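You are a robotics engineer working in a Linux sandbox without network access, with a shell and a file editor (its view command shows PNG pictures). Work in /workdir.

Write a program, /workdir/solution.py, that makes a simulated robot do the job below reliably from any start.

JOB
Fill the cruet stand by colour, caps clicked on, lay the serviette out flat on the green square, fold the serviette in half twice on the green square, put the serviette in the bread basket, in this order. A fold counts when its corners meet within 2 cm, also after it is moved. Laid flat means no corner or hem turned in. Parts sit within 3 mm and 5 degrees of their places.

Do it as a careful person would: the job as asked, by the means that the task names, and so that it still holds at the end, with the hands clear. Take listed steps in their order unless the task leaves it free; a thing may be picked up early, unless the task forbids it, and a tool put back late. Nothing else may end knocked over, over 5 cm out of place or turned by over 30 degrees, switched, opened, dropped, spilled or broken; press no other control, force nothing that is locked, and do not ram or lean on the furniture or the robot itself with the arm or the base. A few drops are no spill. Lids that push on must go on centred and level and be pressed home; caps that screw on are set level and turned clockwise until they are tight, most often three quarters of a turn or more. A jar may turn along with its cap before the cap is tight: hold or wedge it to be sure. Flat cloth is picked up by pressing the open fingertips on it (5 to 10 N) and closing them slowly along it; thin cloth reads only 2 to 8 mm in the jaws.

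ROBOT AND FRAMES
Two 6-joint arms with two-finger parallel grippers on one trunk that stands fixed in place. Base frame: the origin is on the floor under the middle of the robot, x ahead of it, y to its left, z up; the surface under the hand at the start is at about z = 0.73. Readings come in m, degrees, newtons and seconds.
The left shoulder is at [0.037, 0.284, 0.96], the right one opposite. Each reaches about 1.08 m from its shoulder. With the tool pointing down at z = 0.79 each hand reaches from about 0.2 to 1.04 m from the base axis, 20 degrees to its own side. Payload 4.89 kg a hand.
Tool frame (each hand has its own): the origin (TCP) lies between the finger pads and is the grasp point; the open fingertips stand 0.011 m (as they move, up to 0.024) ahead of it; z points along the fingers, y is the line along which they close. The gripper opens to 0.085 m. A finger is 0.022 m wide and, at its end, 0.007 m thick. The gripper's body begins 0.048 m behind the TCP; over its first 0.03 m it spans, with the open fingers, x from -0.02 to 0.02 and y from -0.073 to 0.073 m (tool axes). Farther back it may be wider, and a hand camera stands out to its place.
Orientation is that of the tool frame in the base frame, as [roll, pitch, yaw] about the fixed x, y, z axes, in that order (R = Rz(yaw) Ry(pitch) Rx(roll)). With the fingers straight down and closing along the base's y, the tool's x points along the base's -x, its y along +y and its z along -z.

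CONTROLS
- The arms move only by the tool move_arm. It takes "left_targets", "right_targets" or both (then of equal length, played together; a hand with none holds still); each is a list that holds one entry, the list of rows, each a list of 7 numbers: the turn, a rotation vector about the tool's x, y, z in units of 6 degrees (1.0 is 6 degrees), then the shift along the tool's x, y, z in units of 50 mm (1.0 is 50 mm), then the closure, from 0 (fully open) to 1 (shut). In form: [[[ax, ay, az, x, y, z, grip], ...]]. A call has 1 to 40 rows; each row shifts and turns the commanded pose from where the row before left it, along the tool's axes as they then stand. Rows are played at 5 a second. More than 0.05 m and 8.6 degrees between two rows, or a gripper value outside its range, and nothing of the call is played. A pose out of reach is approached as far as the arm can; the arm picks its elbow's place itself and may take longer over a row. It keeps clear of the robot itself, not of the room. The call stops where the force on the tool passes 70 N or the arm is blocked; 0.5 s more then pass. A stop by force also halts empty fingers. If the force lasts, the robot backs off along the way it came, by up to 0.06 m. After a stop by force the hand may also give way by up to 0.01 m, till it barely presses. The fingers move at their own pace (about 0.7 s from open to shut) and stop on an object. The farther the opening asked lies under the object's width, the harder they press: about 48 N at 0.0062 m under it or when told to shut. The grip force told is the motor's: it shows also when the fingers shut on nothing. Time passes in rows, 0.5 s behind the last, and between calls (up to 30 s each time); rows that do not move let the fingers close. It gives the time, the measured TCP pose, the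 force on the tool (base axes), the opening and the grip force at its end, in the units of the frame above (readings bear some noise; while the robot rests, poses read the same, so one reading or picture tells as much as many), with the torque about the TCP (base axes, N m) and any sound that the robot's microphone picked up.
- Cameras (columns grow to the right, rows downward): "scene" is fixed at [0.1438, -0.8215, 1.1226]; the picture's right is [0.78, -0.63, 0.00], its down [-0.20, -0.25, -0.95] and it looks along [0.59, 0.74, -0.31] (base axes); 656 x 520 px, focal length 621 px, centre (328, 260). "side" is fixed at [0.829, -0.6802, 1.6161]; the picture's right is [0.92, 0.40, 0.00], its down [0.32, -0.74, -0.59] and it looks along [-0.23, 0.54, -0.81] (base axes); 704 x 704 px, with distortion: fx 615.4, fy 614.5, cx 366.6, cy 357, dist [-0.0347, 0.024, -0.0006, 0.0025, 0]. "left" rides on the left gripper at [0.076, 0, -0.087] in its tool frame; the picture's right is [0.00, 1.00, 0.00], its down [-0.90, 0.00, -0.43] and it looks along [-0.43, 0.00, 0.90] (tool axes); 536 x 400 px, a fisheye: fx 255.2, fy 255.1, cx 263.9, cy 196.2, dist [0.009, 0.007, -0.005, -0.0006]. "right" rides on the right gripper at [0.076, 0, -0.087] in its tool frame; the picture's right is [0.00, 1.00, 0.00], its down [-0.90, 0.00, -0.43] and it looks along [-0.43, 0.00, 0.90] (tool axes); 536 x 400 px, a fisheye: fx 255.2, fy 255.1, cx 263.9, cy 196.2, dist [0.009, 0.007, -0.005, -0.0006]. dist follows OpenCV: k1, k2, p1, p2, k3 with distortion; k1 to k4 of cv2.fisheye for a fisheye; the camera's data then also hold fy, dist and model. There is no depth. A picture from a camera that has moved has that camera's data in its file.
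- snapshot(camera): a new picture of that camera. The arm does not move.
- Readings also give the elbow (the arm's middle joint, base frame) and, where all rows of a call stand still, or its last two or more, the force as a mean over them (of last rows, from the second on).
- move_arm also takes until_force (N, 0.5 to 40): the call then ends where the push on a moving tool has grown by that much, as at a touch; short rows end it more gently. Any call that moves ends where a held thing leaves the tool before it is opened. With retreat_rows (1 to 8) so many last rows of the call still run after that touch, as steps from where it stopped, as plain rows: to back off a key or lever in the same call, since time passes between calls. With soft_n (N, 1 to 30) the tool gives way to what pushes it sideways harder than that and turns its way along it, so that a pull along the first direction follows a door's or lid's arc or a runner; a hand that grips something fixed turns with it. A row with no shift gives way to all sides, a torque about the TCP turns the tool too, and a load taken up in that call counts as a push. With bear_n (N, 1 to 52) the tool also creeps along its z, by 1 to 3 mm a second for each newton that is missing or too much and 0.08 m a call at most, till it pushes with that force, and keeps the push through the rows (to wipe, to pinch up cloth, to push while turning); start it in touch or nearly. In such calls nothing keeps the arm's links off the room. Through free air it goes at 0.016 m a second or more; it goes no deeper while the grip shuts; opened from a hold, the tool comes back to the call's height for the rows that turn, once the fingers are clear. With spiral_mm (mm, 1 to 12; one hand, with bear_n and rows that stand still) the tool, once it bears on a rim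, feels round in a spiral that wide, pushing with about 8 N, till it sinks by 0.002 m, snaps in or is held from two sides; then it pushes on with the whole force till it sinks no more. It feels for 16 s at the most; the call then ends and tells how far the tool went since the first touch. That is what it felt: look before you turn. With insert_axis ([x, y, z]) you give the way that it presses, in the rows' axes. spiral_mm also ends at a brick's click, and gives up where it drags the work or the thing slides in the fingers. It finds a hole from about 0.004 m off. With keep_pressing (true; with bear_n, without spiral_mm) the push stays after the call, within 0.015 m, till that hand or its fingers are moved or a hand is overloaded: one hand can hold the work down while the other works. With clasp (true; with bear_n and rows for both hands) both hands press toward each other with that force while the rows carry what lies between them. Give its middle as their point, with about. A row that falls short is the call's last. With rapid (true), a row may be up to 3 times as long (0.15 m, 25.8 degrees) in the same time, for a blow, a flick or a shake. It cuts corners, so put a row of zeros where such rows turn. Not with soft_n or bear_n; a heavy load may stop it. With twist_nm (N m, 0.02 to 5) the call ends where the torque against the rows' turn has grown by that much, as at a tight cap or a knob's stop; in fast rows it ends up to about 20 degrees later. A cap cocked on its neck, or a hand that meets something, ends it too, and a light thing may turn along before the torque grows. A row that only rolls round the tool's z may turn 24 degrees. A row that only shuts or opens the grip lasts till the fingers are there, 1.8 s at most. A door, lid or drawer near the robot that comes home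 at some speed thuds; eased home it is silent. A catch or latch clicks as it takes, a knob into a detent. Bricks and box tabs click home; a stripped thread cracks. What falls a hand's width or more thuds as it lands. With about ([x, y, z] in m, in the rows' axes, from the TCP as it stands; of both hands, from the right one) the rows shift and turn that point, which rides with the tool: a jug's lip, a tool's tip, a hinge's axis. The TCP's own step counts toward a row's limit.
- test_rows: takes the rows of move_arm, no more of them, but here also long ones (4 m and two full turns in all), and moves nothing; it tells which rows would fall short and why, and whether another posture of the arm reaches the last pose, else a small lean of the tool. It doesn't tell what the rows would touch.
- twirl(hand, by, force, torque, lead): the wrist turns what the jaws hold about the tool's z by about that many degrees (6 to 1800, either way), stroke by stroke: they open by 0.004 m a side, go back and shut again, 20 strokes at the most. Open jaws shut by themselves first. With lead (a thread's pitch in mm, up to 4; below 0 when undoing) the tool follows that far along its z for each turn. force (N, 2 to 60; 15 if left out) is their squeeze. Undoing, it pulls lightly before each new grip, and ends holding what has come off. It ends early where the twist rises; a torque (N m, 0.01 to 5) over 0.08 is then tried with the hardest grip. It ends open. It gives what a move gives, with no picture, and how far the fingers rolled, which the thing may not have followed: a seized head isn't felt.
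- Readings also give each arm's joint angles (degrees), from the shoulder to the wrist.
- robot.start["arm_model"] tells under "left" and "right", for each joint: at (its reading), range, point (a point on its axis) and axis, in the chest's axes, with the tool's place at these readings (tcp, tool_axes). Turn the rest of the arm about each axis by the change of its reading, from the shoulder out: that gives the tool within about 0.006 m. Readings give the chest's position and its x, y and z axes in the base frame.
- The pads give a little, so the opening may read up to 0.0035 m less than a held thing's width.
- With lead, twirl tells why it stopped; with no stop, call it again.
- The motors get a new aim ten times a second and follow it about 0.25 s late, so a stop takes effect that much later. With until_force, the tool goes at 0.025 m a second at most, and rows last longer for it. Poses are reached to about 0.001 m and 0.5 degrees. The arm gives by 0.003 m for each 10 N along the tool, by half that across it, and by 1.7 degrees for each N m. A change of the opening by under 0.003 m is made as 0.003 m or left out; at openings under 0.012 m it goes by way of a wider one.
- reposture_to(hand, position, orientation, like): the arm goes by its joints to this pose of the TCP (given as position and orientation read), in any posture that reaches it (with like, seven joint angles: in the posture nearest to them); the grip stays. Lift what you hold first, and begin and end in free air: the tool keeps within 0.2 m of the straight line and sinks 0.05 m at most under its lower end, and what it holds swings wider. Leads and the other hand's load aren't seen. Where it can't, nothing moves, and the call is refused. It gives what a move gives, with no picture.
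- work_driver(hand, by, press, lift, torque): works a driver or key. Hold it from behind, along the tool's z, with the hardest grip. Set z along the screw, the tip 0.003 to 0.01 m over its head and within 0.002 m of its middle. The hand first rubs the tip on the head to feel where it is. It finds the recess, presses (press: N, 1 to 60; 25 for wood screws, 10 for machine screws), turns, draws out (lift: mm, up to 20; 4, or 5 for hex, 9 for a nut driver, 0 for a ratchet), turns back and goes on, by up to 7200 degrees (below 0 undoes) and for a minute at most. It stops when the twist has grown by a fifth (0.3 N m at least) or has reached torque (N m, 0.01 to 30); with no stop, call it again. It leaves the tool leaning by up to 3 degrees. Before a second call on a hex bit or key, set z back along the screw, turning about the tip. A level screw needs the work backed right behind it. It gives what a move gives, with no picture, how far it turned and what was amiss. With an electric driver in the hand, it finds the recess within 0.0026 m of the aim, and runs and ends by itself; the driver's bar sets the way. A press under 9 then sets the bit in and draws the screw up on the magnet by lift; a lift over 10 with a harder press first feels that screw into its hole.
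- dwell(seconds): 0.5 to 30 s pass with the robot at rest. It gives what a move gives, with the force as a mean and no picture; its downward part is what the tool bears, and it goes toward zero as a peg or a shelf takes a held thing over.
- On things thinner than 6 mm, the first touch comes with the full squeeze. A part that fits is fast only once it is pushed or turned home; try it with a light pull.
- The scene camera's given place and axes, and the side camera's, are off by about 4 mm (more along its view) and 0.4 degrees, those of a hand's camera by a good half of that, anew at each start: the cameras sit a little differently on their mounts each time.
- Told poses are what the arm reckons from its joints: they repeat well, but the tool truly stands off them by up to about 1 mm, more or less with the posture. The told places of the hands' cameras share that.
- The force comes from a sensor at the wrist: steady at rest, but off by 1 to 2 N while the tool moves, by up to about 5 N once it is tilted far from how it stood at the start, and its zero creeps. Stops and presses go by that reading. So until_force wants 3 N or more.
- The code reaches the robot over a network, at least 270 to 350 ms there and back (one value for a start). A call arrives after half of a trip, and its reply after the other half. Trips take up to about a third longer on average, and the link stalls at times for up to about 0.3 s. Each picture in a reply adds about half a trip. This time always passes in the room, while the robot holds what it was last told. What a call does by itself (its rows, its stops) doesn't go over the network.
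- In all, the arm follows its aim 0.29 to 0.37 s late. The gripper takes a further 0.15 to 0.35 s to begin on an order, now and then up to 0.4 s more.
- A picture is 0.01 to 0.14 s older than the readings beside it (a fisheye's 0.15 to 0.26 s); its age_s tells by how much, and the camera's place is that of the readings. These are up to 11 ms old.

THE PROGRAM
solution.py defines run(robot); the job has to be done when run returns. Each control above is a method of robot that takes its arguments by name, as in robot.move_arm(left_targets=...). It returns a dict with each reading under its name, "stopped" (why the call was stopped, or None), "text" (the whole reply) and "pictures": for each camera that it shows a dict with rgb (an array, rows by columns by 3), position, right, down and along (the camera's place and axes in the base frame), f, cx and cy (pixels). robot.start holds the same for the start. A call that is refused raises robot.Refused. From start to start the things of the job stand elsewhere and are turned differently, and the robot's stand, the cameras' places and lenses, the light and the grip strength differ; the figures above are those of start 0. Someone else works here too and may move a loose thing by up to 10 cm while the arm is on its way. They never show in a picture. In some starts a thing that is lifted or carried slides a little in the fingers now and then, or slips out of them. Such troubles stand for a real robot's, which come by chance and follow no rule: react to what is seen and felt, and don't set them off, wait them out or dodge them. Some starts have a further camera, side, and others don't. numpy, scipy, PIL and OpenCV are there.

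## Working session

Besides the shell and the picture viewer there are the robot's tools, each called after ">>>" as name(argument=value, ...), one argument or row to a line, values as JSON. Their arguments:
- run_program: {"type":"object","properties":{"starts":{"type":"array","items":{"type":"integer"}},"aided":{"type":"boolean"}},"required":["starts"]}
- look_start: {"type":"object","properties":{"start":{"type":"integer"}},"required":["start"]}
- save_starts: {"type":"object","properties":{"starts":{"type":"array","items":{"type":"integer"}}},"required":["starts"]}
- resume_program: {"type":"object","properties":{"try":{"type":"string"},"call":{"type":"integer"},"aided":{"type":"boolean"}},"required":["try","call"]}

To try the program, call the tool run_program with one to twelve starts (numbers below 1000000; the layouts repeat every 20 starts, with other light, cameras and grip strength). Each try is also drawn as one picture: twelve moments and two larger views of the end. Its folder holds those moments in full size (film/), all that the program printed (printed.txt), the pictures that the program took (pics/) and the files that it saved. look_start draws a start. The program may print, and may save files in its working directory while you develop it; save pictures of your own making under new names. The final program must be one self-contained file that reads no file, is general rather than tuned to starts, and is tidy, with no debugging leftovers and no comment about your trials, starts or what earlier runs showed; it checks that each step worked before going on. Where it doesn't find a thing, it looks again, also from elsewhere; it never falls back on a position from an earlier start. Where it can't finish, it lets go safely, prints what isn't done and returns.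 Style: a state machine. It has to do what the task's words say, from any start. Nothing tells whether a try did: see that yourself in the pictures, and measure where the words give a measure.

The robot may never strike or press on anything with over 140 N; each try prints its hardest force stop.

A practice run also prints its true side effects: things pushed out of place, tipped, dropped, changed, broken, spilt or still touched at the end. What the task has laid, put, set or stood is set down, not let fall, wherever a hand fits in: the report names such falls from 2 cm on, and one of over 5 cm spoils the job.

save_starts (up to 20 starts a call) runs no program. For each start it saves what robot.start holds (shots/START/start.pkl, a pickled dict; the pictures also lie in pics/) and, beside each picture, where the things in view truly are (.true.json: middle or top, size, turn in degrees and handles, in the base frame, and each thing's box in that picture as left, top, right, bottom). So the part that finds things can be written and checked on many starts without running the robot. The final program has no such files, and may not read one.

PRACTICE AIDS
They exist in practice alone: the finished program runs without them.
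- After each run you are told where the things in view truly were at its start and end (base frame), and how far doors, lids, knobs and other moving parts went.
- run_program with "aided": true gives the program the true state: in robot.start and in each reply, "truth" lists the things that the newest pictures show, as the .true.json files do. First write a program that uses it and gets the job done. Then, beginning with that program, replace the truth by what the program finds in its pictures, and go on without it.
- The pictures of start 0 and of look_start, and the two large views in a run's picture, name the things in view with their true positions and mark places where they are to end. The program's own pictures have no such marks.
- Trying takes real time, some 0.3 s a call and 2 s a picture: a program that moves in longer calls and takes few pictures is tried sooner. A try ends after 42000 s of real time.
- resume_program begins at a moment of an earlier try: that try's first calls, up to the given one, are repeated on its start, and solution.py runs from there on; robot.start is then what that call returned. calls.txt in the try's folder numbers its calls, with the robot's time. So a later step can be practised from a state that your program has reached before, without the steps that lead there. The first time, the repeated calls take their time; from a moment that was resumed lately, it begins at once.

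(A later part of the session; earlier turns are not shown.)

```bash
cd /workdir; cat dev/p4_green.py dev/p8_job.py dev/lab4.py dev/e10.py dev/lab5.py dev/lab6.py dev/e15.py dev/spy.py dev/mk.sh dev/mk5.sh
```

```text
# ---------------------------------------------------------------- finding the green square and the basket

BASKET = 0.2                # the side of the basket's rim
RIM = TABLE + 0.04


class Square:
    """A level rectangle: its middle, its turn and its sides along and across that turn."""

    def __init__(self, centre, turn, size):
        self.centre, self.turn, self.size = np.array(centre, float), float(turn), np.array(size, float)
        self.axes = np.array([heading(turn), heading(turn + 90)])

    @classmethod
    def around(cls, points):
        centre, size, turn = cv2.minAreaRect(np.float32(points * 1000))
        size = size if abs(wrap(turn, 180)) < 45 else size[::-1]
        return cls(np.array(centre) / 1000, wrap(turn, 90), np.array(size) / 1000)

    def point(self, along, aside):
        return self.centre + np.array([along, aside]) @ self.axes

    def local(self, points):
        return (points - self.centre) @ self.axes.T

    def outside(self, points):
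        """How far points lie outside the rectangle; below zero inside it."""
        return (np.abs(self.local(points)) - self.size / 2).max(-1)


def green_patch(plan):
    like = (plan.green > 0.34) & (plan.green < 0.75) & (plan.blue > -0.08) & (plan.blue < 0.36)
    mask = plan.tidy(like, 0.006, 0.02)
    return plan.best_patch(mask, mask)


def green_edges(view, square):
    """The pixels at which the square's green gives way to wood."""
    plan = Plan(view, square.centre, 0.3, TABLE)
    steps, found = np.arange(-0.014, 0.0141, 0.0005), []
    for quarter in range(4):
        out = heading(square.turn + 90 * quarter)
        for aside in np.linspace(-0.43, 0.43, 24) * square.size.mean():
            line = square.centre + aside * across(out) + (square.size[quarter % 2] / 2 + steps)[:, None] * out
            tone = plan.sample(plan.green, line)
            inner, outer = tone[:8].mean(), tone[-8:].mean()
            if plan.sample(plan.seen, line).min() > 0.5 and inner > 0.34 and abs(outer) < 0.07:
                red = plan.sample(plan.rgb[..., 0], line)
                share = np.clip((red - red[-8:].mean()) / (red[:8].mean() - red[-8:].mean()), -0.2, 1.2)
                rough = int(np.clip(np.sum(tone > (inner + outer) / 2), 10, len(steps) - 10))
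                found.append(line[0] + out * 0.0005 * (rough - 10.5 + share[rough - 10:rough + 10].sum()))
    return view.pixels(np.c_[np.reshape(found, (-1, 2)), np.full(len(found), TABLE)])


def wood_before(view, square):
    """How far the table reaches on from the square's middle towards the robot."""
    plan = Plan(view, square.centre, 0.4, TABLE, 0.002)
    runs = square.size[0] / 2 + np.arange(0.008, 0.2, 0.001)
    lines = np.array([[square.point(-run, aside) for run in runs] for aside in np.linspace(-0.1, 0.1, 21)])
    wood = (np.abs(plan.sample(plan.green, lines)) < 0.08) & (np.abs(plan.sample(plan.blue, lines)) < 0.12)
    return runs[np.argmin(wood.mean(0) > 0.5)]


def basket_in(view, around):
    """The square patch of wicker, a little yellower than the table, that is the basket; or None."""
    plan = Plan(view, around, 0.4, RIM, 0.004)
    blue, green = (cv2.GaussianBlur(tone, (0, 0), 1.2) for tone in (plan.blue, plan.green))
    wicker = np.float32(np.clip((green - blue - 0.03) / 0.05, 0, 1) * (green - blue < 0.24) * (np.abs(green) < 0.1) * plan.seen)
    offsets = plan.cell * (np.moveaxis(np.indices((81, 81)), 0, -1) - 40)
    best, found = 0.6, None
    for turn in np.arange(-45, 45, 1.5):
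        outside = Square((0, 0), turn, (BASKET, BASKET)).outside(offsets)
        inner, border = np.float32(outside < -0.004), np.float32((outside > 0) & (outside < 0.02))
        score = cv2.filter2D(wicker, -1, inner / inner.sum() - border / border.sum(), borderType=cv2.BORDER_CONSTANT)
        if score.max() > best:
            best, found = score.max(), Square(plan.xy.reshape(-1, 2)[score.argmax()], turn, (BASKET, BASKET))
    return found

# ---------------------------------------------------------------- the job

MOST_CLOTH_STEPS = 60


class Job:
    """The state machine: each state does one thing and returns the next state, or None at the end."""

    def __init__(self, robot):
        self.arms = Arms(robot)
        self.eyes = Eyes(self.arms)
        self.serviette = Serviette(self.arms, self.eyes)
        self.cloth = None
        self.layers = 0         # 1 once the cloth lay flat on the green square, then 2 and 4

    def survey(self):
        self.serviette.find_green()
        return self.check_cloth

    def check_cloth(self):
        """Looks at the cloth and picks the step that it is ready for."""
        serviette = self.serviette
        cloth = self.cloth = serviette.look(LOOK_HEIGHT if self.layers == 0 else 0.36)
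        placed = serviette.on_green(cloth)
        if self.layers == 4 and cloth.folded(4) and serviette.in_basket(cloth):
            return None
        if len(serviette.steps) > MOST_CLOTH_STEPS:
            raise Stuck("the serviette didn't come right")
        if self.layers >= 2 and cloth.folded(4) and placed:
            self.layers = 4
            return self.put_in_basket
        if self.layers in (1, 2) and cloth.folded(2) and placed:
            self.layers = 2
            return self.fold_twice
        if cloth.flat(0.008 + 0.0005 * min(serviette.steps.count("square up"), 8)) and placed:
            self.layers = 1
            return self.fold_once
        self.layers = 0
        return self.spread

    def handle(self, step):
        try:
            step(self.cloth)
        except Slipped:
            self.serviette.set_down()
        return self.check_cloth

    def spread(self):
        return self.handle(self.serviette.spread)

    def fold_once(self):
        return self.handle(self.serviette.fold_once)

    def fold_twice(self):
        return self.handle(self.serviette.fold_twice)

    def put_in_basket(self):
        self.serviette.find_basket()
        return self.handle(self.serviette.put_into_basket)


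def draw(cloth,tag,truth=None):
    draw.k=getattr(draw,'k',0)+1; pl=cloth.plan
    im=np.clip(pl.rgb,0,255).astype(np.uint8)[:,:,::-1].copy(); px=lambda q:tuple(map(int,((np.asarray(q)[:2]-pl.origin)/pl.cell)[::-1].round()))
    if truth:
        for i,q in enumerate(truth['own_corners']): cv2.circle(im,px(q),3,(255,0,0),-1); cv2.putText(im,str(i),px(np.array(q[:2])+0.004),0,0.6,(255,0,0),2)
    for w in getattr(cloth,'wedges',[]):
        ok=any(w is c for c in cloth.corners)
        if ok: cv2.circle(im,px(w.tip),9,(0,0,0),2)
        elif w.match>0.55: cv2.circle(im,px(w.tip),9,(0,0,255),2)
    c=px(cloth.centre if cloth.found else pl.xy[320,320]); x0,y0=np.clip(np.array(c)-220,0,im.shape[0]-440); im=im[y0:y0+440,x0:x0+440].copy()
    cv2.putText(im,tag+(f" {truth['lies_open']}" if truth else ''),(5,428),0,1.3,(0,0,255),4); cv2.imwrite(f'look_{draw.k:02d}.png',im)
TAG=['heap']
def traced(cls,*names):
    for name in names:
        def wrap_(f,name=name):
            def g(s,*a,**k):
                log('DO',name); TAG[0]={'fold_once':'half','fold_twice':'quarter','put_into_basket':'basket'}.get(name,name[:6]); return f(s,*a,**k)
            return g
        setattr(cls,name,wrap_(getattr(cls,name)))
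traced(Serviette,'square_up','tease','lift_and_lay','set_down','fold_once','fold_twice','put_into_basket','peel','shake_out')
_look=Serviette.look
def look_(s,*a,**k):
    cl=_look(s,*a,**k); t=s.arms.robot.truth.get('serviette'); draw(cl,TAG[0],t); b=cl.box(); o=b.outside(cl.outline)
    log('LOOK',draw.k,TAG[0],'A%.4f'%cl.area,len(cl.corners),len(list(cl.hems())),'open',cl.open,'flat',cl.flat(0.008),'f2',cl.folded(2),'f4',cl.folded(4),'box',b.size.round(3),round(o.min(),3),round(o.max(),3),'pic',s.arms.robot.n)
    if t:
        C=np.array(t['own_corners']); log('TRUE',t['lies_open'],t['top_z'],t['own_corners'],'sides',[round(gap(C[i],C[i-1]),3) for i in range(4)],'diags',round(gap(C[0],C[2]),3),round(gap(C[1],C[3]),3))
    return cl
Serviette.look=look_
_pinch=Fingers.pinch
def pinch_(s,hand,*a,**k):
    try: _pinch(s,hand,*a,**k)
    finally: log('P',hand,s.arms.width(hand),corners(s.arms.robot))
Fingers.pinch=pinch_
def corners(r): return str((np.array(r.truth['serviette']['own_corners'])*1e3).round().astype(int).tolist()).replace(' ','') if 'serviette' in r.truth else ''
def run(robot):
    r=Spy(robot); job=Job(r); S=job.serviette; rng=np.random.default_rng(int(robot.start['pictures']['left']['rgb'].sum()))
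    def share():
        f=Serviette.drift_share(S) if rng.random()<0.6 else 0.0; log('DRIFT',round(S.skew,4),round(f,2)); return f
    S.drift_share=share
    state=job.survey(); log('GREEN',S.green.centre,S.green.turn,S.green.size,S.table_edge,job.eyes.mount['left'].round(4)); redo=1
    while state and time.time()-r.t0<5200:
        if state==job.put_in_basket and redo and time.time()-r.t0<2600: redo=0; job.layers=0; state=job.spread
        state=state()
    print(''.join(s[0] if s!='shake out' else 'H' for s in S.steps),'done' if state is None else job.layers,round(time.time()-r.t0))


def corners(r): return str((np.array(r.truth['serviette']['own_corners'])*1e3-[0,0,730]).round().astype(int).tolist()).replace(' ','')+f" top {r.truth['serviette']['top_z']}"
def true_corners(r): return np.array(r.truth['serviette']['own_corners'])
def shot(r,cam,tag,centre=None,half=0.1,scale=4):
    p=r.snapshot(camera=cam)['pictures'][cam]; im=np.ascontiguousarray(p['rgb'][:,:,::-1]); shot.k=getattr(shot,'k',0)+1
    if cam in HANDS: im=cv2.resize(im[90:370,110:420],None,fx=1.5,fy=1.5,interpolation=cv2.INTER_CUBIC)
    else:
        d=np.asarray(centre)-p['position']; u=p['f']*(d@p['right'])/(d@p['along'])+p['cx']; v=p['f']*(d@p['down'])/(d@p['along'])+p['cy']
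        im=cv2.resize(cv2.getRectSubPix(im,(155,140),(float(u),float(v))),None,fx=3,fy=3,interpolation=cv2.INTER_CUBIC)
    cv2.putText(im,f'{cam} {tag}',(5,25),0,0.8,(0,0,255),2); cv2.imwrite(f'shot_{shot.k:02d}.png',im)
def setup(robot):
    r=Spy(robot); arms=Arms(r); eyes=Eyes(arms); S=Serviette(arms,eyes)
    g=r.truth.get('green square')
    if g: S.green=Square(g['top'][:2],0,(0.38,0.38)); S.table_edge=-0.226
    return r,arms,eyes,S
def ph(r,arms,t): say(t,corners(r),[arms.width(h) for h in HANDS])
def flip(r,arms,S,kinds,way=-1,beta=40,low=0.01,high=0.07,over=0.0,slack=0.003,pics=True):
    F=S.fingers; C=true_corners(r)[:,:2]; c=C.mean(0); o=np.argsort(C[:,0]*way); go=np.array([way,0.0])
    src=dict(zip(HANDS,sorted(o[:2],key=lambda i:-C[i,1]))); dst=dict(zip(HANDS,sorted(o[2:],key=lambda i:-C[i,1])))
    grips,drifts,legs,ends={},{},{},{}
    for h in HANDS:
        kind,D,w=kinds[h]; tip=C[src[h]]; side=np.array([0,-SIGN[h]]); inward=unit(go+side); in2=unit(-go+side)
        if kind=='X': m=tip+D*inward; n0,n1=-inward,in2; spot=m-w/2*inward; drift=w/2*inward; y0=wrap(bearing(n0)+90,180)
        if kind=='P': m=tip+D*go+0.012*side; n0=n1=-go; spot=m-w/2*go; drift=w/2*go; y0=-90*SIGN[h]
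        if kind=='D': m=spot=tip+D*inward; n0,n1=-inward,in2; drift=np.zeros(2); y0=wrap(bearing(n0),180)
        if kind=='T': m=tip+D*side+0.008*go; n0=n1=-go; spot=m-w/2*side; drift=w/2*side; y0=0
        y1=y0+wrap(bearing(n1)-bearing(n0)); off=m-tip; end=C[dst[h]]+over*go+off*[-1,1]+slack*side; R=abs(end[0]-m[0])
        grips[h]=F.pose(h,spot,0,y0,opening=w,level=True); drifts[h]=drift
        P=lambda s,z:F.pose(h,m+s*(end-m),z,y0+s*(y1-y0),n1*beta*min(s*1.2,1))
        legs[h]=[P(0.03,0.02),P(high/R,high),P(1-(high-low)*0.8/R,high),P(1,low)]; ends[h]=(C[dst[h]]+over*go)
    say('can',arms.can_go(**{h:[grips[h]]+legs[h] for h in HANDS}),{h:(src[h],(ends[h]*1e3).round().tolist()) for h in HANDS})
    F.approach(grips)
    for h in HANDS:
        try: F.pinch(h,grips[h],8,drifts[h],0)
        except Slipped: say('pinch stopped')
    ph(r,arms,'pinched')
    say(arms.move({h:legs[h][:3] for h in HANDS},0.022)); ph(r,arms,'apex')
    say(arms.move({h:legs[h][3:] for h in HANDS},0.022)); ph(r,arms,'down')
    if pics: [shot(r,h,'down') for h in HANDS]
    arms.move({h:arms.aim[h].spread(0.022) for h in HANDS}); ph(r,arms,'open')
    arms.move({h:[arms.aim[h].shifted(at(0.015*go,0.008)),arms.aim[h].shifted(at(0.035*go,0.04))] for h in HANDS},0.015); ph(r,arms,'left')
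    if pics: [shot(r,h,'left') for h in HANDS]

def top(r,eyes,S,tag='top'):
    c=true_corners(r)[:,:2].mean(0); c=np.array(r.truth["serviette"]["centre"][:2]); v=eyes.look("left",c,0.36); pl=Plan(v,c,0.21,cell=0.0009); im=np.clip(pl.rgb,0,255).astype(np.uint8)[::-1,::-1,::-1].copy(); shot.k=getattr(shot,'k',0)+1
    cv2.putText(im,tag,(5,25),0,0.8,(0,0,255),2); cv2.imwrite(f'shot_{shot.k:02d}.png',im)
def nib(point,yaw,lean,opening):
    pose=Pose(np.zeros(3),yaw,tuple(lean),opening); return pose.shifted(np.asarray(point)-SHUT_TIP*pose.axes[:,2])
def probe_edge(r,arms,S,y):
    F=S.fingers; x=S.green.point(S.table_edge,0)[0]
    p=F.pose('right',np.array([x-0.035,y]),-0.008,0)
    arms.move({'right':arms.over('right',p)}); st=arms.move({'right':p.shifted([0.04,0,0])},0.004,until_force=4)
    e=arms.measured('right').tip[0]+0.011; say('edge',round(e,4),'expected',round(x,4),arms.force('right')); arms.move({'right':[p,p.raised(0.1)]}); return e
def to_edge(r,arms,S,pairs,xe,hang,y,inset=0.04):
    """pairs: tip of near-left, near-right corners"""
    F=S.fingers; a=unit(pairs['left']-pairs['right']); n=-across(a); half=gap(*pairs.values())/2; tracks={}
    for h in HANDS:
        st=pairs[h]+inset*n-SIGN[h]*0.02*a; en=np.array([xe-hang+inset,y+SIGN[h]*(half-0.02)])
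        crowd=np.clip((0.2-2*(half-0.02))*200,0,20)
        tracks[h]=[F.pose(h,xy,0,0,(0,-SIGN[h]*crowd)) for xy in(st,en)]
    F.slide(tracks,0.012)
def face_plan(h,src,dst,xe,psi,lam,lam2=50,depth=0.02,g=0.0145,low=0.012,high=0.06,over=0.0,slack=0.0015,opening=0.055,sink=0.005,hang=None):
    s=SIGN[h]; u1=heading(-s*(90-psi)); u2=heading(-s*(90+psi))
    y1=bearing(u1)+90; y2=y1+s*(180-2*psi)
    m=np.array([xe-g,src[1]-s*depth]); off=m-(src if hang is None else np.array([xe-hang,src[1]])); end=dst+off*[-1,1]+[over,-s*slack]; R=end[0]-m[0]
    grip=nib(at(m,TABLE-sink),y1,lam*u1,opening); pre=grip.shifted(at(-0.035*u1,0))
    def P(t,z):
        k=np.clip((t-0.05)/0.85,0,1); return nib(at(m+t*(end-m),TABLE+z),y1+k*(y2-y1),(lam+k*(lam2-lam))*heading(bearing(u1)+k*wrap(bearing(u2)-bearing(u1))),0)
    return pre,grip,[P(0.0,0.012),P(0.05,0.028),P(high/R,high),P(0.5,high),P(1-(high-low)*0.8/R,high),P(1,low)],u2
def face_fold(r,arms,S,src,dst,xe,pics=True,angles=((20,65),(12,65),(12,58),(6,58),(12,50),(6,50)),**k):
    F=S.fingers; pre,grips,legs,outs={},{},{},{}
    for h in HANDS:
        for psi,lam in angles:
            pre[h],grips[h],legs[h],outs[h]=face_plan(h,src[h],dst[h],xe,psi,lam,**k)
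            t=r.test_rows(**arms.targets(arms.paths({h:arms.over(h,pre[h])+[grips[h]]+legs[h]},0.15,40)))['text']
            say(h,psi,lam,t[:150].replace('\n',' '))
            if 'fall short' not in t: break
    if arms.move({h:arms.over(h,pre[h]) for h in HANDS}): say('pre',arms.reply['text'][:300]); return
    arms.move(grips,0.015); ph(r,arms,'around')
    if pics: [shot(r,h,'around') for h in HANDS]
    arms.move({h:[grips[h].opened(0.015),grips[h].opened(0),grips[h].opened(0)] for h in HANDS},rows=2); ph(r,arms,'shut')
    say(arms.move({h:legs[h][:-1] for h in HANDS},0.022)); ph(r,arms,'apex')
    say(arms.move({h:legs[h][-1:] for h in HANDS},0.022)); ph(r,arms,'down')
    if pics: [shot(r,h,'down') for h in HANDS]
    arms.move({h:arms.aim[h].opened(0.012).raised(0.003) for h in HANDS}); ph(r,arms,'open')
    arms.move({h:[arms.aim[h].shifted(at(-0.03*outs[h],0.004)),arms.aim[h].shifted(at(-0.04*outs[h],0.04))] for h in HANDS},0.015); ph(r,arms,'left')
def near_far(r):
    C=true_corners(r)[:,:2]; o=np.argsort(C[:,0])
    return [dict(zip(HANDS,sorted(C[k],key=lambda q:-q[1]))) for k in(o[:2],o[2:])]

def jaw(point,way,lean,roll=0.0,opening=0.0):
    pose=Pose(np.zeros(3),way+90+roll,tuple(lean*heading(way)),opening); ax=pose.axes
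    down=-ax[:,1]*np.sign(ax[2,1]); ahead=SHUT_TIP-LINK+np.sqrt(LINK**2-max(opening/2-0.005,0)**2)
    return pose.shifted(np.asarray(point)-ahead*ax[:,2]-down*opening/2)
def plan2(h,src,dst,xe,psi=12,lam=52,psi2=15,lam2=50,depth=0.02,g=0.016,low=0.012,high=0.06,over=0.0,slack=0.003,opening=0.06):
    s=SIGN[h]; w1=-s*(90-psi); w2=-s*(90+psi2); u1,u2=heading(w1),heading(w2)
    m=np.array([xe-g,src[1]-s*depth]); end=dst+(m-src)*[-1,1]+[over,-s*slack]; R=end[0]-m[0]
    G=lambda back,z,o:jaw(at(m-back*u1,TABLE+z),w1,lam,0,o)
    def P(t,z):
        k=np.clip((t-0.05)/0.85,0,1); return jaw(at(m+t*(end-m),TABLE+z),w1+k*(w2-w1),lam+k*(lam2-lam),s*180*k)
    E=lambda back,z,o:jaw(at(end-back*u2,TABLE+z),w2,lam2,s*180,o)
    return dict(pre=G(0.04,-0.034,opening),under=[G(0,-0.034,opening),G(0,-0.004,opening)],half=[G(-0.002,0.0,0.014)],shut=[G(-0.003,0.001,0)],
      arc=[G(-0.003,0.012,0),P(0.05,0.028),P(high/R,high),P(0.5,high),P(1-(high-low)*0.8/R,high),P(1,low)],open=E(0,low,0.014),out=[E(0.03,low,0.014),E(0.04,0.05,0.014)])
def fold2(r,arms,S,src,dst,xe,pics=True,**k):
    p={h:plan2(h,src[h],dst[h],xe,**k) for h in HANDS}; get=lambda n:{h:p[h][n] for h in HANDS}
    t=r.test_rows(**arms.targets(arms.paths({h:arms.over(h,p[h]['pre'])+p[h]['under']+p[h]['arc'] for h in HANDS},0.15,40)))['text']
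    say(t[:250].replace('\n',' '))
    if arms.move({h:arms.over(h,p[h]['pre']) for h in HANDS}): say('pre',arms.reply['text'][:300]); return
    if arms.move(get('under'),0.012): say('under',arms.reply['text'][:300]); arms.move(get('pre')); return
    ph(r,arms,'under')
    if pics: [shot(r,h,'under') for h in HANDS]
    arms.move(get('half'),0.004); ph(r,arms,'half'); arms.move(get('shut'),0.005,rows=2); arms.move({h:arms.aim[h] for h in HANDS},rows=2); ph(r,arms,'shut')
    if pics: [shot(r,h,'shut') for h in HANDS]
    arms.move({h:p[h]['arc'][:2] for h in HANDS},0.015); ph(r,arms,'up'); st=arms.move({h:p[h]['arc'][2:] for h in HANDS},0.022); ph(r,arms,'down')
    if st: say(st); return
    arms.move(get('open'),rows=3); ph(r,arms,'open')
    arms.move(get('out'),0.012); ph(r,arms,'left')
def turn_half(r,arms,S,fl,nr,centre,angle=-78,inset=0.022):
    F=S.fingers; c=(fl+nr)/2; n=7; tracks={}
    for h,p in(('left',fl-inset),('right',nr+inset)):
        rad=gap(p,c); b=bearing(p-c)
        spots=[c+k/n*(centre-c)+(rad+0.0015*k/n)*heading(b+angle*k/n) for k in range(n+1)]
        tracks[h]=F.track(h,spots,[(30 if h=='left' else 60)+angle*k/n for k in range(n+1)])
    t=r.test_rows(**arms.targets(arms.paths({h:arms.over(h,tracks[h][0])+tracks[h][1:] for h in HANDS},0.15,40)))['text']; say(t[:300].replace('\n',' '))
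    F.slide(tracks,0.012)
def spreadof(r):
    C=true_corners(r); return round(1e3*max(np.linalg.norm(a-b) for a in C for b in C),1)
def trace(r,arms):
    mv=arms.move
    def f(*a,**k):
        out=mv(*a,**k); say('  ',corners(r),spreadof(r),arms.width('right')); return out
    arms.move=f
def twist_to_edge(r,arms,S,centre,turn,xe,y,hang=0.027):
    F=S.fingers; end=np.array([xe-hang+0.083,y+0.0745])
    P=lambda xy,yaw:F.pose('left',xy,0,yaw,opening=FULL_OPEN,level=True)
    F.slide({'left':[P(centre,45+turn),P(centre+0.5*(end-centre),-53),P(end,-53)]},0.012)
def carry(r,arms,S,corner,xe,b,bt,psi=15,lam=52,depth=0.022,g=0.016,pics=True):
    w=90-psi; u=heading(w); m=np.array([xe-g,corner[1]+depth]); o=0.075
    G=lambda back,z,o:jaw(at(m-back*u,TABLE+z),w,lam,-180,o)
    arms.park('left')
    if arms.move({'right':arms.over('right',G(0.04,-0.04,o))}): say('pre',arms.reply['text'][:300]); return
    arms.move({'right':[G(0,-0.04,o),G(0,-0.004,o)]},0.012)
    arms.move({'right':G(0,0,0.016)},0.004); arms.move({'right':G(0,0.001,0)},rows=4)
    E=lambda xy,z,o=0,back=0,w2=100,l=48:jaw(at(xy-back*heading(bt+w2),TABLE+z),bt+w2,l,-180,o)
    d=heading(bt+60); Bp=lambda s:b+s*d
    arms.move({'right':[G(0,0.03,0),E(m+[0.04,0.03],0.15,w2=70),E(m+[0.08,0.0],0.23,w2=70),E(Bp(0.19),0.23,w2=70)]},0.03)
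    if pics: shot(r,'scene','hang',at(Bp(0.19),TABLE+0.13))
    arms.move({'right':[E(Bp(0.14),0.17,w2=70),E(Bp(0.05),0.11,w2=85)]},0.015)
    if pics: shot(r,'scene','touch',at(Bp(0.08),TABLE+0.08))
    arms.move({'right':[E(Bp(-0.025),0.06,w2=97),E(Bp(-0.066),0.033)]},0.012)
    if pics: shot(r,'scene','down',at(b,TABLE+0.05))
    end=Bp(-0.066)
    arms.move({'right':E(end,0.033,0.016)},rows=3)
    arms.move({'right':[E(end,0.036,0.016,0.028),E(end,0.09,0.016,0.04)]},0.01)
def run(robot):
    r,arms,eyes,S=setup(robot); ph(r,arms,'start'); xe=0.37; gy=0.3; S.green=Square((0.6,0.3),0,(0.38,0.38)); trace(r,arms)
    C=true_corners(r)[:,:2].mean(0)
    twist_to_edge(r,arms,S,C+[-0.0745,0.0735],0,xe,gy-0.1)
    b=np.array([0.753,-0.37]); carry(r,arms,S,true_corners(r)[:,:2].mean(0),xe,b,0)
    v=eyes.look('right',b,0.3); pl=Plan(v,b,0.21,cell=0.0009); cv2.imwrite('shot_09.png',np.clip(pl.rgb,0,255).astype(np.uint8)[::-1,::-1,::-1])
import time
LOG=open('log.txt','w')
def log(*a): print(*a,file=LOG,flush=True)
def say(*a): print(*a,flush=True); log(*a)
class Spy:
    """Development wrapper: logs every call and keeps the newest truth."""
    def __init__(s,robot):
        s.r=robot; s.start=robot.start; s.Refused=robot.Refused; s.n=0; s.truth={}; s.note(robot.start); s.t0=time.time(); s.clock=robot.start['clock']
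    def note(s,rep):
        for t in rep.get('truth') or []: s.truth[t['name']]=t
    def __getattr__(s,name):
        def f(**k):
            rep=getattr(s.r,name)(**k); s.n+=1; s.note(rep); c=rep.get('clock',s.clock)
            opts={a:b for a,b in k.items() if not a.endswith('_targets')}
            st=(rep.get('stopped') or '').replace('the force on the tool changed by as much as was asked; the commanded pose now lies on the row\'s line, as far along as the tool got','touch')
            log(f"#{s.n} t{time.time()-s.t0:.0f} c{c:.1f} {name if name!='move_arm' else 'mv'} {opts or ''} {st}",
              *[f"{h[0].upper()}{rep[h+'_position']} F{rep[h+'_ft_force']} w{rep[h+'_grip_width']}" for h in('left','right') if h+'_targets' in k and h+'_position' in rep],
              *[l for l in rep['text'].split('\n') if not l.startswith(('clock','left_','right_','left joints','right joints','chest','stopped','taken'))])
            s.clock=c
            return rep
        return f
#!/bin/bash
cd /workdir; cat dev/p0_head.py dev/p1_motion.py dev/p2_vision.py dev/p3_cloth_vision.py dev/p4_green.py dev/p7_cloth.py dev/p8_job.py dev/spy.py dev/lab4.py "$@" > solution.py
#!/bin/bash
cd /workdir; cat dev/p0_head.py dev/p1_motion.py dev/p2_vision.py dev/p3_cloth_vision.py dev/p4_green.py dev/p7_cloth.py dev/spy.py dev/lab5.py "$@" > solution.py
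```

```bash
cd /workdir; cat dev/looks.py dev/cam.py dev/fake2.py dev/replay.py; cat /tmp/t.py; ls runs | tail -50; ls runs/017_start40 | head -50; python3 dev/looks.py 017 0.42 9 40 24
```

```text
import sys; sys.path.insert(0,'/workdir/dev')
from cam import *
run=sys.argv[1]; sc=float(sys.argv[2]); cols=int(sys.argv[3]); ss=sys.argv[4:]; rows=[]
for s in ss:
    ims=[cv2.resize(cv2.imread(f),None,fx=sc,fy=sc,interpolation=cv2.INTER_AREA) for f in sorted(glob.glob(f'runs/{run}_start{s}/look_*.png'))]
    for k,im in enumerate(ims): cv2.putText(im,s if k==0 else str(k+1),(2,16),0,0.6 if k==0 else 0.4,(255,255,0),2 if k==0 else 1)
    if ims: rows.append(grid(ims,cols))
cv2.imwrite('/tmp/a.png',np.vstack(rows))
import numpy as np, cv2, json, glob, pickle
def project(p,P):
    P=np.asarray(P,float); d=P-np.asarray(p['position'])
    x=d@np.asarray(p['right']); y=d@np.asarray(p['down']); z=d@np.asarray(p['along'])
    fx=p['f']; fy=p.get('fy',fx); m=p.get('model')
    if m=='fisheye':
        k=p['dist']; r=np.hypot(x,y); th=np.arctan2(r,z); t2=th*th
        s=th*(1+t2*(k[0]+t2*(k[1]+t2*(k[2]+t2*k[3]))))/np.maximum(r,1e-12)
        u,v=x*s,y*s
    else:
        u,v=x/z,y/z
        if m=='radial':
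            k1,k2,p1,p2,k3=p['dist']; r2=u*u+v*v; g=1+r2*(k1+r2*(k2+r2*k3))
            u,v=u*g+2*p1*u*v+p2*(r2+2*u*u), v*g+p1*(r2+2*v*v)+2*p2*u*v
    return np.stack([fx*u+p['cx'],fy*v+p['cy']],-1)
def ortho(p,c,half,res,z):
    n=int(2*half/res); a=(np.arange(n)-(n-1)/2)*res
    X,Y=np.meshgrid(c[0]+a,c[1]+a,indexing='ij')
    uv=project(p,np.stack([X,Y,np.full_like(X,z)],-1)).astype(np.float32)
    return cv2.remap(p['rgb'],uv[...,0],uv[...,1],cv2.INTER_CUBIC)
def truth(s):
    T={}
    for f in glob.glob(f'/workdir/shots/{s}/pics/*.true.json'):
        for t in json.load(open(f))['things']: T[t['name']]=t
    return T
def start(s): return pickle.load(open(f'/workdir/shots/{s}/start.pkl','rb'))
def grid(ims,cols):
    h=max(i.shape[0] for i in ims); w=max(i.shape[1] for i in ims)
    ims=[cv2.copyMakeBorder(i,0,h-i.shape[0],0,w-i.shape[1],0) for i in ims]
    while len(ims)%cols: ims.append(np.zeros_like(ims[0]))
    return np.vstack([np.hstack(ims[i:i+cols]) for i in range(0,len(ims),cols)])
def loadpic(f):
    p=json.load(open(f[:-4]+'.json')); p['rgb']=cv2.imread(f)[:,:,::-1].copy(); return p
"""Kinematic stand-in with a flat painted world, for catching coding errors."""
import sys; sys.path.insert(0,'/workdir/dev'); sys.path.insert(0,'/workdir')
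from fake import *
import solution as S
class Fake2(Fake):
    def __init__(s,k):
        super().__init__(k); s.tr=truth(k); s.G=np.array(s.tr['green square']['top'][:2]); s.cloth=(s.G+[0,-0.25],20,(0.296,0.25)); s.pinches=0; [t.update(lies_open=1.0) for t in s.start['truth'] if t['name']=='serviette']
    def move_arm(s,**k):
        r=super().move_arm(**k)
        for h in('left','right'): r[h+'_ft_force']=[0,0,k.get('bear_n',0)]
        if k.get('bear_n')==4 and len(list(k.values())[0][0])>=4 and abs(list(k.values())[0][0][0][3])>0.01: s.cloth=(s.G+[0,-0.01],2,s.cloth[2])
        if k.get('bear_n',0)>=6:
            s.pinches+=1
            s.cloth=[s.cloth,(s.G+[0,-0.1],2,(0.296,0.296)),(s.G+[0,-0.1],8,(0.296,0.296)),(s.G+[0,-0.08],0,(0.29,0.145)),(s.G+[0,-0.08],0,(0.29,0.145)),(s.G+[-0.04,-0.08],0,(0.145,0.145)),(s.G+[-0.04,-0.08],0,(0.145,0.145)),(np.array(s.tr['basket']['top'][:2]),0,(0.145,0.145))][min(s.pinches,7)]
        return r
    def snapshot(s,camera):
        if camera not in s.T: return dict(s.rep,pictures={camera:s.start["pictures"][camera]},text="")
        p=dict(s.start['pictures'][camera]); P,R=s.T[camera]
        p['position']=(P+R@np.array([0.076,0,-0.087])).tolist(); p['right']=(R@[0,1,0]).tolist(); p['down']=(R@[-0.9,0,-0.43]).tolist(); p['along']=(R@[-0.43,0,0.9]).tolist()
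        v=S.View(p); uv=np.moveaxis(np.indices((400,536)),0,-1)[...,::-1].astype(float); xy=v.points(uv,0.73)
        wood=np.array([170,134,97.]); im=np.tile(wood,(400,536,1))
        col=lambda a,b,v:wood*np.exp([v-a,v,v+b])
        im[np.abs(xy-s.G).max(-1)<0.19]=col(0.53,0.15,0)
        c,t,sz=s.cloth; q=(xy-c)@np.array([S.heading(t),S.heading(t+90)]).T+np.array(sz)/2; m=((q>0)&(q<sz)).all(-1)
        im[m]=col(0.1,-0.5,0.3); w=(np.abs((q-0.023+0.0195)%0.039-0.0195)<0.004).any(-1); im[m&w]=col(0.2,0.15,0.4)
        p['rgb']=np.clip(cv2.GaussianBlur(im,(0,0),0.8),0,255).astype(np.uint8)
        return dict(s.rep,pictures={camera:p},text='')
if __name__=='__main__':
    import os; os.makedirs('/tmp/w',exist_ok=True); os.chdir('/tmp/w')
    S.run(Fake2(int(sys.argv[1])))
"""Offline: rebuilds the looks of a run from its saved pictures."""
import sys,re,ast,glob; sys.path.insert(0,'/workdir/dev'); sys.path.insert(0,'/workdir')
from cam import *
import solution as S
def arr(l): return np.array(ast.literal_eval(l[l.index('[['):l.index(']]')+2]))
def looks(run,s,stereo=True):
    d=f'/workdir/runs/{run}_start{s}'; L=open(d+'/log.txt').read().split('\n'); pics=[f for f in sorted(glob.glob(d+'/pics/*.png')) if not f.split('/')[-1].startswith('000')]
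    g=[l for l in L if l.startswith('GREEN')][0]; mount=np.array(g[g.rindex('[')+1:g.rindex(']')].split(),float)
    k=0; recent=[]
    for i,l in enumerate(L):
        if ' snapshot ' in l: recent.append(pics[k]); k+=1
        if l.startswith('DO'): recent=[]
        if l.startswith('LOOK') and L[i+1].startswith('TRUE') and recent[-1].endswith('left.png'):
            C=arr(L[i+1]); views=[S.View(loadpic(f),mount) for f in recent[-2:]]; c=(C[:,:2].min(0)+C[:,:2].max(0))/2
            two=len(views)==2 and abs(views[1].eye[1]-views[0].eye[1]-0.14)<0.05 and abs(views[1].eye[0]-views[0].eye[0])<0.03 or len(views)==2 and abs(views[1].eye[2]-views[0].eye[2])>0.01 and 0
            cl=S.Cloth(S.Plan(views[0],c,0.32),S.Plan(views[1],c,0.32) if stereo else None) if two else S.Cloth(S.Plan(views[-1],c,0.32))
            nxt=[x[3:] for x in L[i:] if x.startswith('DO')]
            yield int(l.split()[1]),l.split()[2],cl,C,float(L[i+1].split()[1]),(nxt[0] if nxt else '-')
import sys; sys.path.insert(0,'/workdir/dev'); sys.path.insert(0,'/workdir')
import os; os.makedirs('/tmp/w',exist_ok=True); os.chdir('/tmp/w')
from fake2 import *
f=Fake2(8)
for t in f.start['truth']:
    if t['name']=='serviette': t['own_corners']=[[0.448, 0.453, 0.731], [0.449, 0.163, 0.731], [0.742, 0.16, 0.731], [0.741, 0.452, 0.731]]
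cg=S.Arms.can_go
def can(s,**legs):
    for h,ps in legs.items():
        for p in ps: print(h,p.tip.round(3),round(p.yaw),np.round(p.lean),s.reaches(h,p),round(s.wrist(h,p)[0]),round(s.wrist(h,p)[2],3))
    return cg(s,**legs)
S.Arms.can_go=can
S.run(f)
013_start10
014_start12
014_start13
014_start14
014_start15
014_start16
014_start17
014_start18
014_start19
014_start20
014_start21
014_start22
014_start23
015_start10
016_start117
016_start137
016_start157
016_start17
016_start177
016_start3
016_start37
016_start43
016_start57
016_start63
016_start77
016_start97
017_start197
017_start24
017_start25
017_start26
017_start27
017_start28
017_start29
017_start39
017_start40
017_start41
017_start42
017_start83
018_start28
019_start28
020_start28
021_start28
022_start28
023_start28
024_start28
025_start28
026_start28
027_start28
028_start28
029_start28
calls.txt
film.png
log.txt
look_01.png
look_02.png
look_03.png
look_04.png
look_05.png
look_06.png
look_07.png
look_08.png
look_09.png
look_10.png
look_11.png
look_12.png
look_13.png
look_14.png
look_15.png
look_16.png
look_17.png
look_18.png
look_19.png
look_20.png
look_21.png
look_22.png
look_23.png
look_24.png
look_25.png
look_26.png
look_27.png
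look_28.png
look_29.png
look_30.png
printed.txt
solution.py
```

View /tmp/a.png

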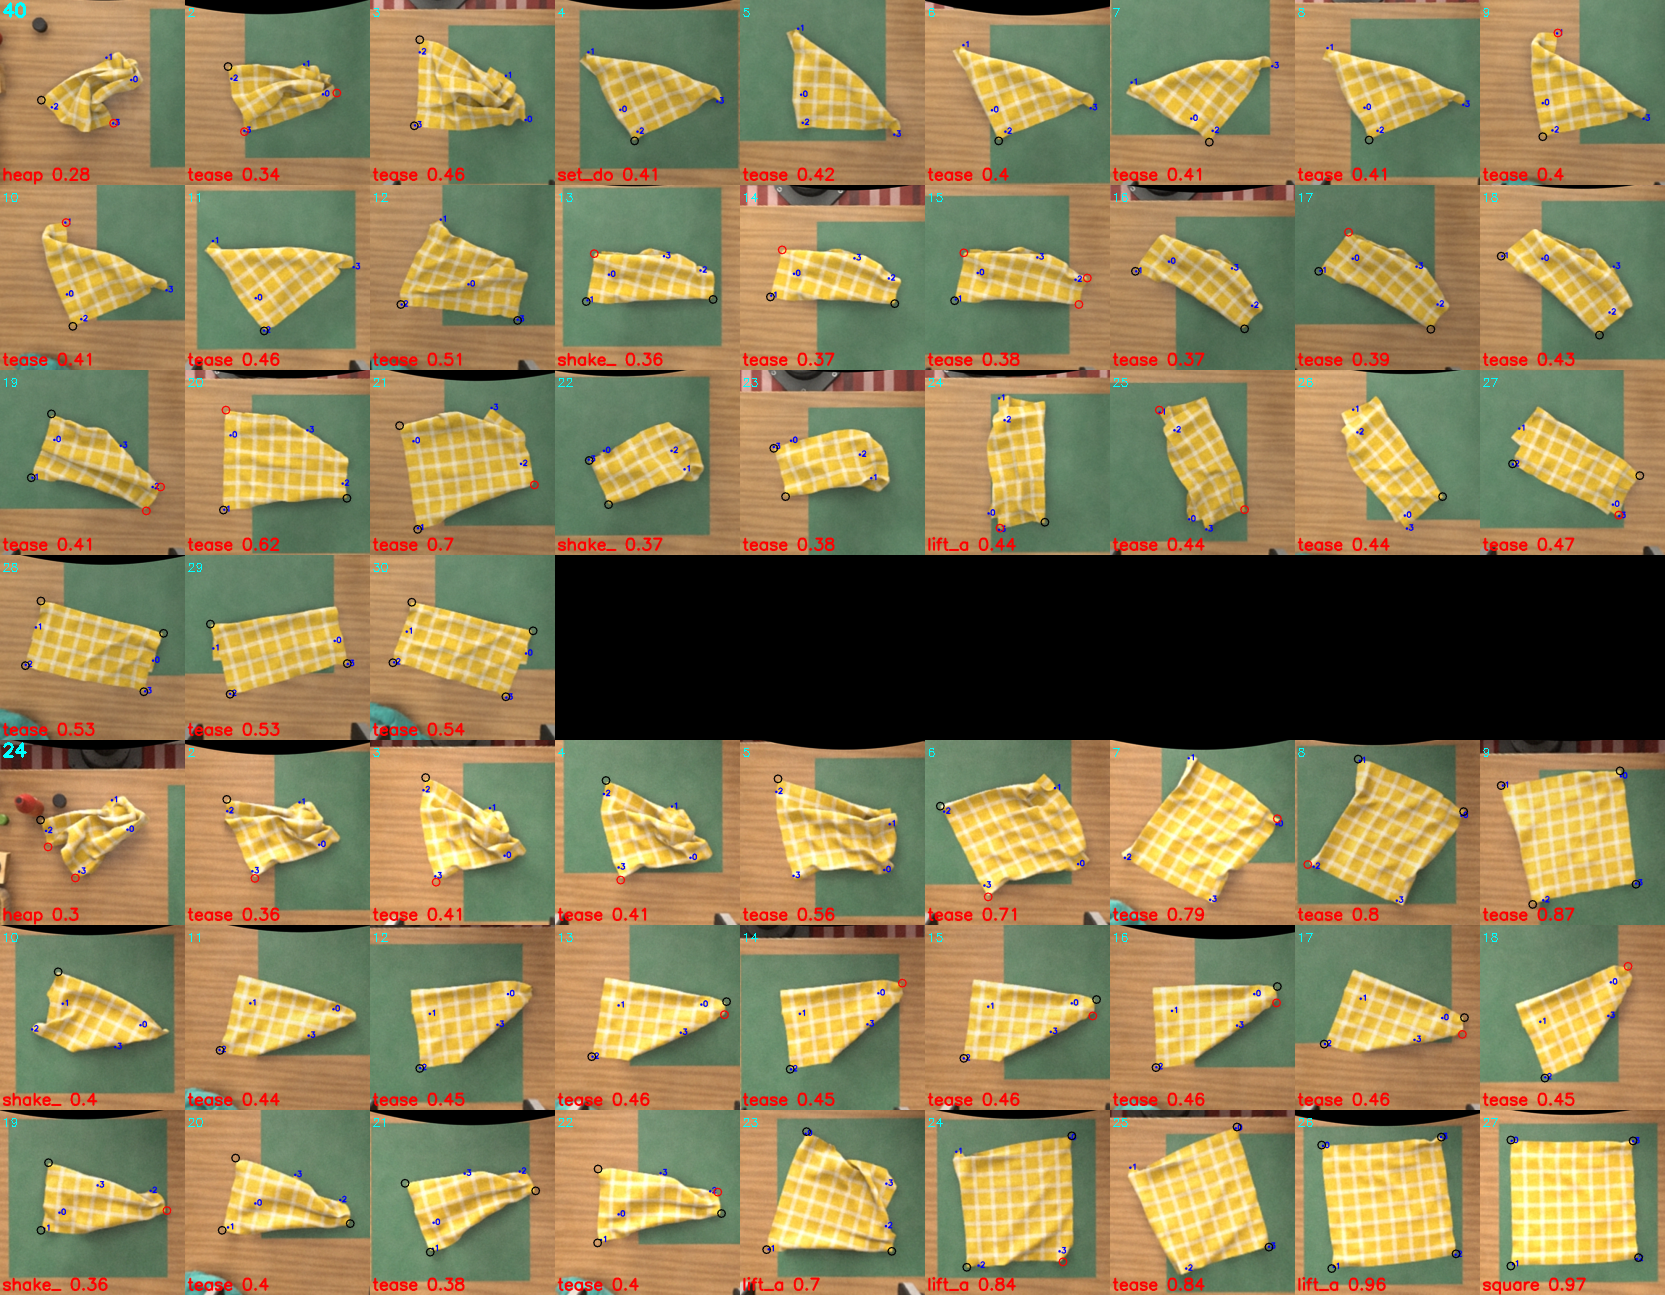

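```bash
cd /workdir; for s in 197 24 25 26 27 28 29 39 40 41 42 83; do grep -B3 'DO set_down' runs/017_start$s/log.txt | grep -v '^--' | cut -c1-210 | awk -v s=$s '{print s": "$0}' | grep -v 'DO set_down' | head -9; done
```

```text
25: #54 t1307 c123.4 mv {'bear_n': 9}  R[0.7939, 0.1462, 0.7548] F[-3.7, 0.0, 9.9] w0.0408
25: #55 t1379 c127.2 mv   R[0.8028, 0.1581, 0.7566] F[-1.9, -0.1, 9.8] w0.0037 right hand out of reach, approached as far as the arm can: row 9 (row 9: joint 3 at its end (1 is at the shoulder); short by 0.003 m an
25: P right 0.0037 [[606,337,731],[570,115,731],[819,146,740],[828,363,746]]
25: #140 t2958 c318.9 mv {'bear_n': 9}  R[0.5799, 0.1245, 0.7533] F[-0.8, -0.7, 10.0] w0.0394
25: #141 t3016 c322.1 mv   R[0.5668, 0.1372, 0.7549] F[2.1, -1.8, 10.4] w0.0014
25: P right 0.0014 [[548,383,752],[549,115,742],[814,158,731],[818,395,731]]
26: #28 t419 c55.5 mv {'bear_n': 9}  L[0.7177, 0.0311, 0.7535] F[-1.3, 0.3, 9.6] w0.0407
26: #29 t478 c58.7 mv   L[0.7141, 0.013, 0.7552] F[0.5, 2.8, 7.6] w0.0
26: P left 0.0 [[637,190,731],[491,48,731],[513,-115,731],[754,9,731]]
26: #43 t695 c85.0 mv {'bear_n': 9}  L[0.7168, 0.0112, 0.7538] F[-1.9, 1.8, 9.8] w0.0403
26: #44 t747 c88.2 mv   L[0.714, -0.0078, 0.7552] F[-0.2, 1.9, 8.7] w0.0
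26: P left 0.0 [[648,178,731],[495,45,731],[506,-117,731],[754,-14,731]]
26: #58 t955 c114.4 mv {'bear_n': 9}  L[0.7159, -0.0092, 0.7535] F[-1.1, 2.3, 10.2] w0.0403
26: #59 t1009 c117.6 mv   L[0.7113, -0.027, 0.7552] F[-1.1, 2.7, 8.0] w0.0
26: P left 0.0 [[659,162,731],[498,44,732],[498,-117,731],[751,-36,731]]
27: #180 t4748 c433.7 mv {'bear_n': 9}  R[0.581, 0.3637, 0.7545] F[2.1, -2.1, 4.3] w0.04
27: #181 t4779 c436.3 mv   R[0.5897, 0.3711, 0.7558] F[0.3, -0.9, 3.5] w0.0059 right hand out of reach, approached as far as the arm can: row 8 (row 8: joint 3 at its end (1 is at the shoulder); short by 0.004 m an
27: P right 0.0059 [[853,135,735],[810,411,746],[552,394,731],[568,146,731]]
27: #214 t5175 c502.1 mv {'bear_n': 9}  R[0.6779, 0.2898, 0.7546] F[1.8, -2.3, 7.0] w0.0409 stops so far: 1
27: #215 t5206 c504.7 mv   R[0.6886, 0.2962, 0.7561] F[0.8, -0.9, 6.0] w0.0056 right hand out of reach, approached as far as the arm can: row 8 (row 8: joint 3 at its end (1 is at the shoulder); short by 0.003 m an
27: P right 0.0056 [[903,7,735],[907,280,750],[663,330,750],[625,74,731]]
29: #45 t1190 c102.5 mv   R[0.5319, 0.092, 0.7555] F[-1.7, 2.0, 8.7] w0.0023
29: P right 0.0023 [[504,338,731],[510,73,751],[768,44,751],[772,253,731]]
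29: #46 t1241 c105.4 mv   L[0.7203, 0.0936, 1.0216] F[0.3, -0.4, 0.0] w0.0021 R[0.5248, 0.0913, 1.0279] F[0.7, -0.3, -0.3] w0.0021 left hand out of reach, approached as far as the arm can: row 10 (row 10: the arm w
29: #215 t4911 c488.3 mv   R[0.5399, 0.2348, 0.7552] F[-0.3, 0.3, 10.2] w0.0021
29: P right 0.0021 [[567,184,756],[523,256,751],[747,266,730],[666,135,750]]
29: #216 t4956 c491.0 mv   L[0.7413, 0.2688, 1.0198] F[0.1, 0.0, 0.7] w0.0023 R[0.5458, 0.2312, 1.0125] F[-0.4, 0.1, 0.5] w0.0021 right hand out of reach, approached as far as the arm can: row 9 (row 9: the arm wou
39: #65 t1532 c145.8 mv   R[0.412, 0.3473, 0.7552] F[-0.3, -2.8, 8.1] w0.0022
39: P right 0.0022 [[624,432,754],[383,348,744],[371,234,731],[633,156,731]]
39: #66 t1552 c146.9 mv   L[0.602, 0.4059, 0.7592] F[0.1, 0.4, 0.0] w0.0022 R[0.411, 0.3466, 0.7707] F[0.0, -0.1, -0.6] w0.0022 left hand out of reach, approached as far as the arm can: row 1 (row 1: the arm would 
39: #119 t2435 c250.1 mv {'bear_n': 9}  L[0.485, 0.3386, 0.7536] F[-1.9, 0.2, 9.3] w0.04
39: #120 t2475 c253.2 mv   L[0.4682, 0.3299, 0.7552] F[1.9, 0.9, 5.8] w0.0
39: P left 0.0 [[712,394,735],[453,358,749],[448,92,731],[734,98,731]]
39: #209 t4326 c457.7 mv {'bear_n': 9}  L[0.4842, 0.4235, 0.7543] F[-2.4, 1.8, 16.2] w0.0403
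39: #210 t4368 c460.9 mv   L[0.4985, 0.4369, 0.7567] F[1.9, 0.8, 2.2] w0.0014
39: P left 0.0014 [[553,381,731],[489,459,749],[422,202,740],[500,143,731]]
40: #36 t714 c78.6 mv   R[0.5719, 0.1127, 0.7564] F[-1.1, 0.4, 12.3] w0.0024
40: P right 0.0024 [[740,347,731],[632,296,731],[566,107,731],[737,82,744]]
40: #37 t776 c81.5 mv   L[0.7147, 0.0961, 1.0123] F[0.4, 0.2, -0.6] w0.0015 R[0.57, 0.114, 1.0138] F[-0.6, -0.2, -0.2] w0.0024 left hand out of reach, approached as far as the arm can: row 9 (row 9: the arm would m
41: #66 t1393 c146.4 mv   L[0.8627, 0.3321, 1.1073] F[-0.1, 0.2, 0.1] w0.0023 R[0.8504, 0.1201, 1.1099] F[-0.3, 0.8, 2.6] w0.0012
41: #67 t1419 c148.4 mv {'until_force': 3} stopped in row 5 (left hand): touch L[0.8611, 0.347, 1.1084] F[0.0, -1.8, -0.2] w0.0023 R[0.8508, 0.1061, 1.1112] F[-0.4, 1.5, 2.6] w0.0012
41: #68 t1500 c153.6 mv  stopped in row 19 (right hand): the held thing left the tool; the commanded pose is now the measured one L[0.6072, 0.3478, 0.7558] F[0.0, -0.4, 0.6] w0.0023 R[0.6044, 0.1135, 0.7579] F[-0.5
41: #204 t4156 c470.9 mv {'bear_n': 9}  R[0.7335, 0.1932, 0.7546] F[-0.5, -0.9, 6.2] w0.04
41: #205 t4222 c474.0 mv   R[0.7193, 0.1815, 0.7588] F[16.0, 4.1, 10.0] w0.0
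41: P right 0.0 [[751,260,731],[739,158,735],[698,379,730],[695,368,731]]
42: #271 t5315 c596.8 mv   L[0.8602, 0.2531, 1.1088] F[0.5, 0.0, -0.1] w0.0018 R[0.8543, 0.0423, 1.1105] F[-0.1, -0.9, 0.5] w0.001
42: #272 t5349 c599.2 mv {'until_force': 3} stopped in row 7 (right hand): touch L[0.8608, 0.278, 1.1082] F[0.8, -1.8, 0.7] w0.0018 R[0.8553, 0.0185, 1.1096] F[0.2, 2.0, 0.7] w0.001
42: #273 t5414 c604.0 mv   L[0.6062, 0.2786, 0.7574] F[0.1, 0.3, 0.2] w0.0018 R[0.6066, 0.0229, 0.7579] F[0.3, -0.2, -0.1] w0.0
```

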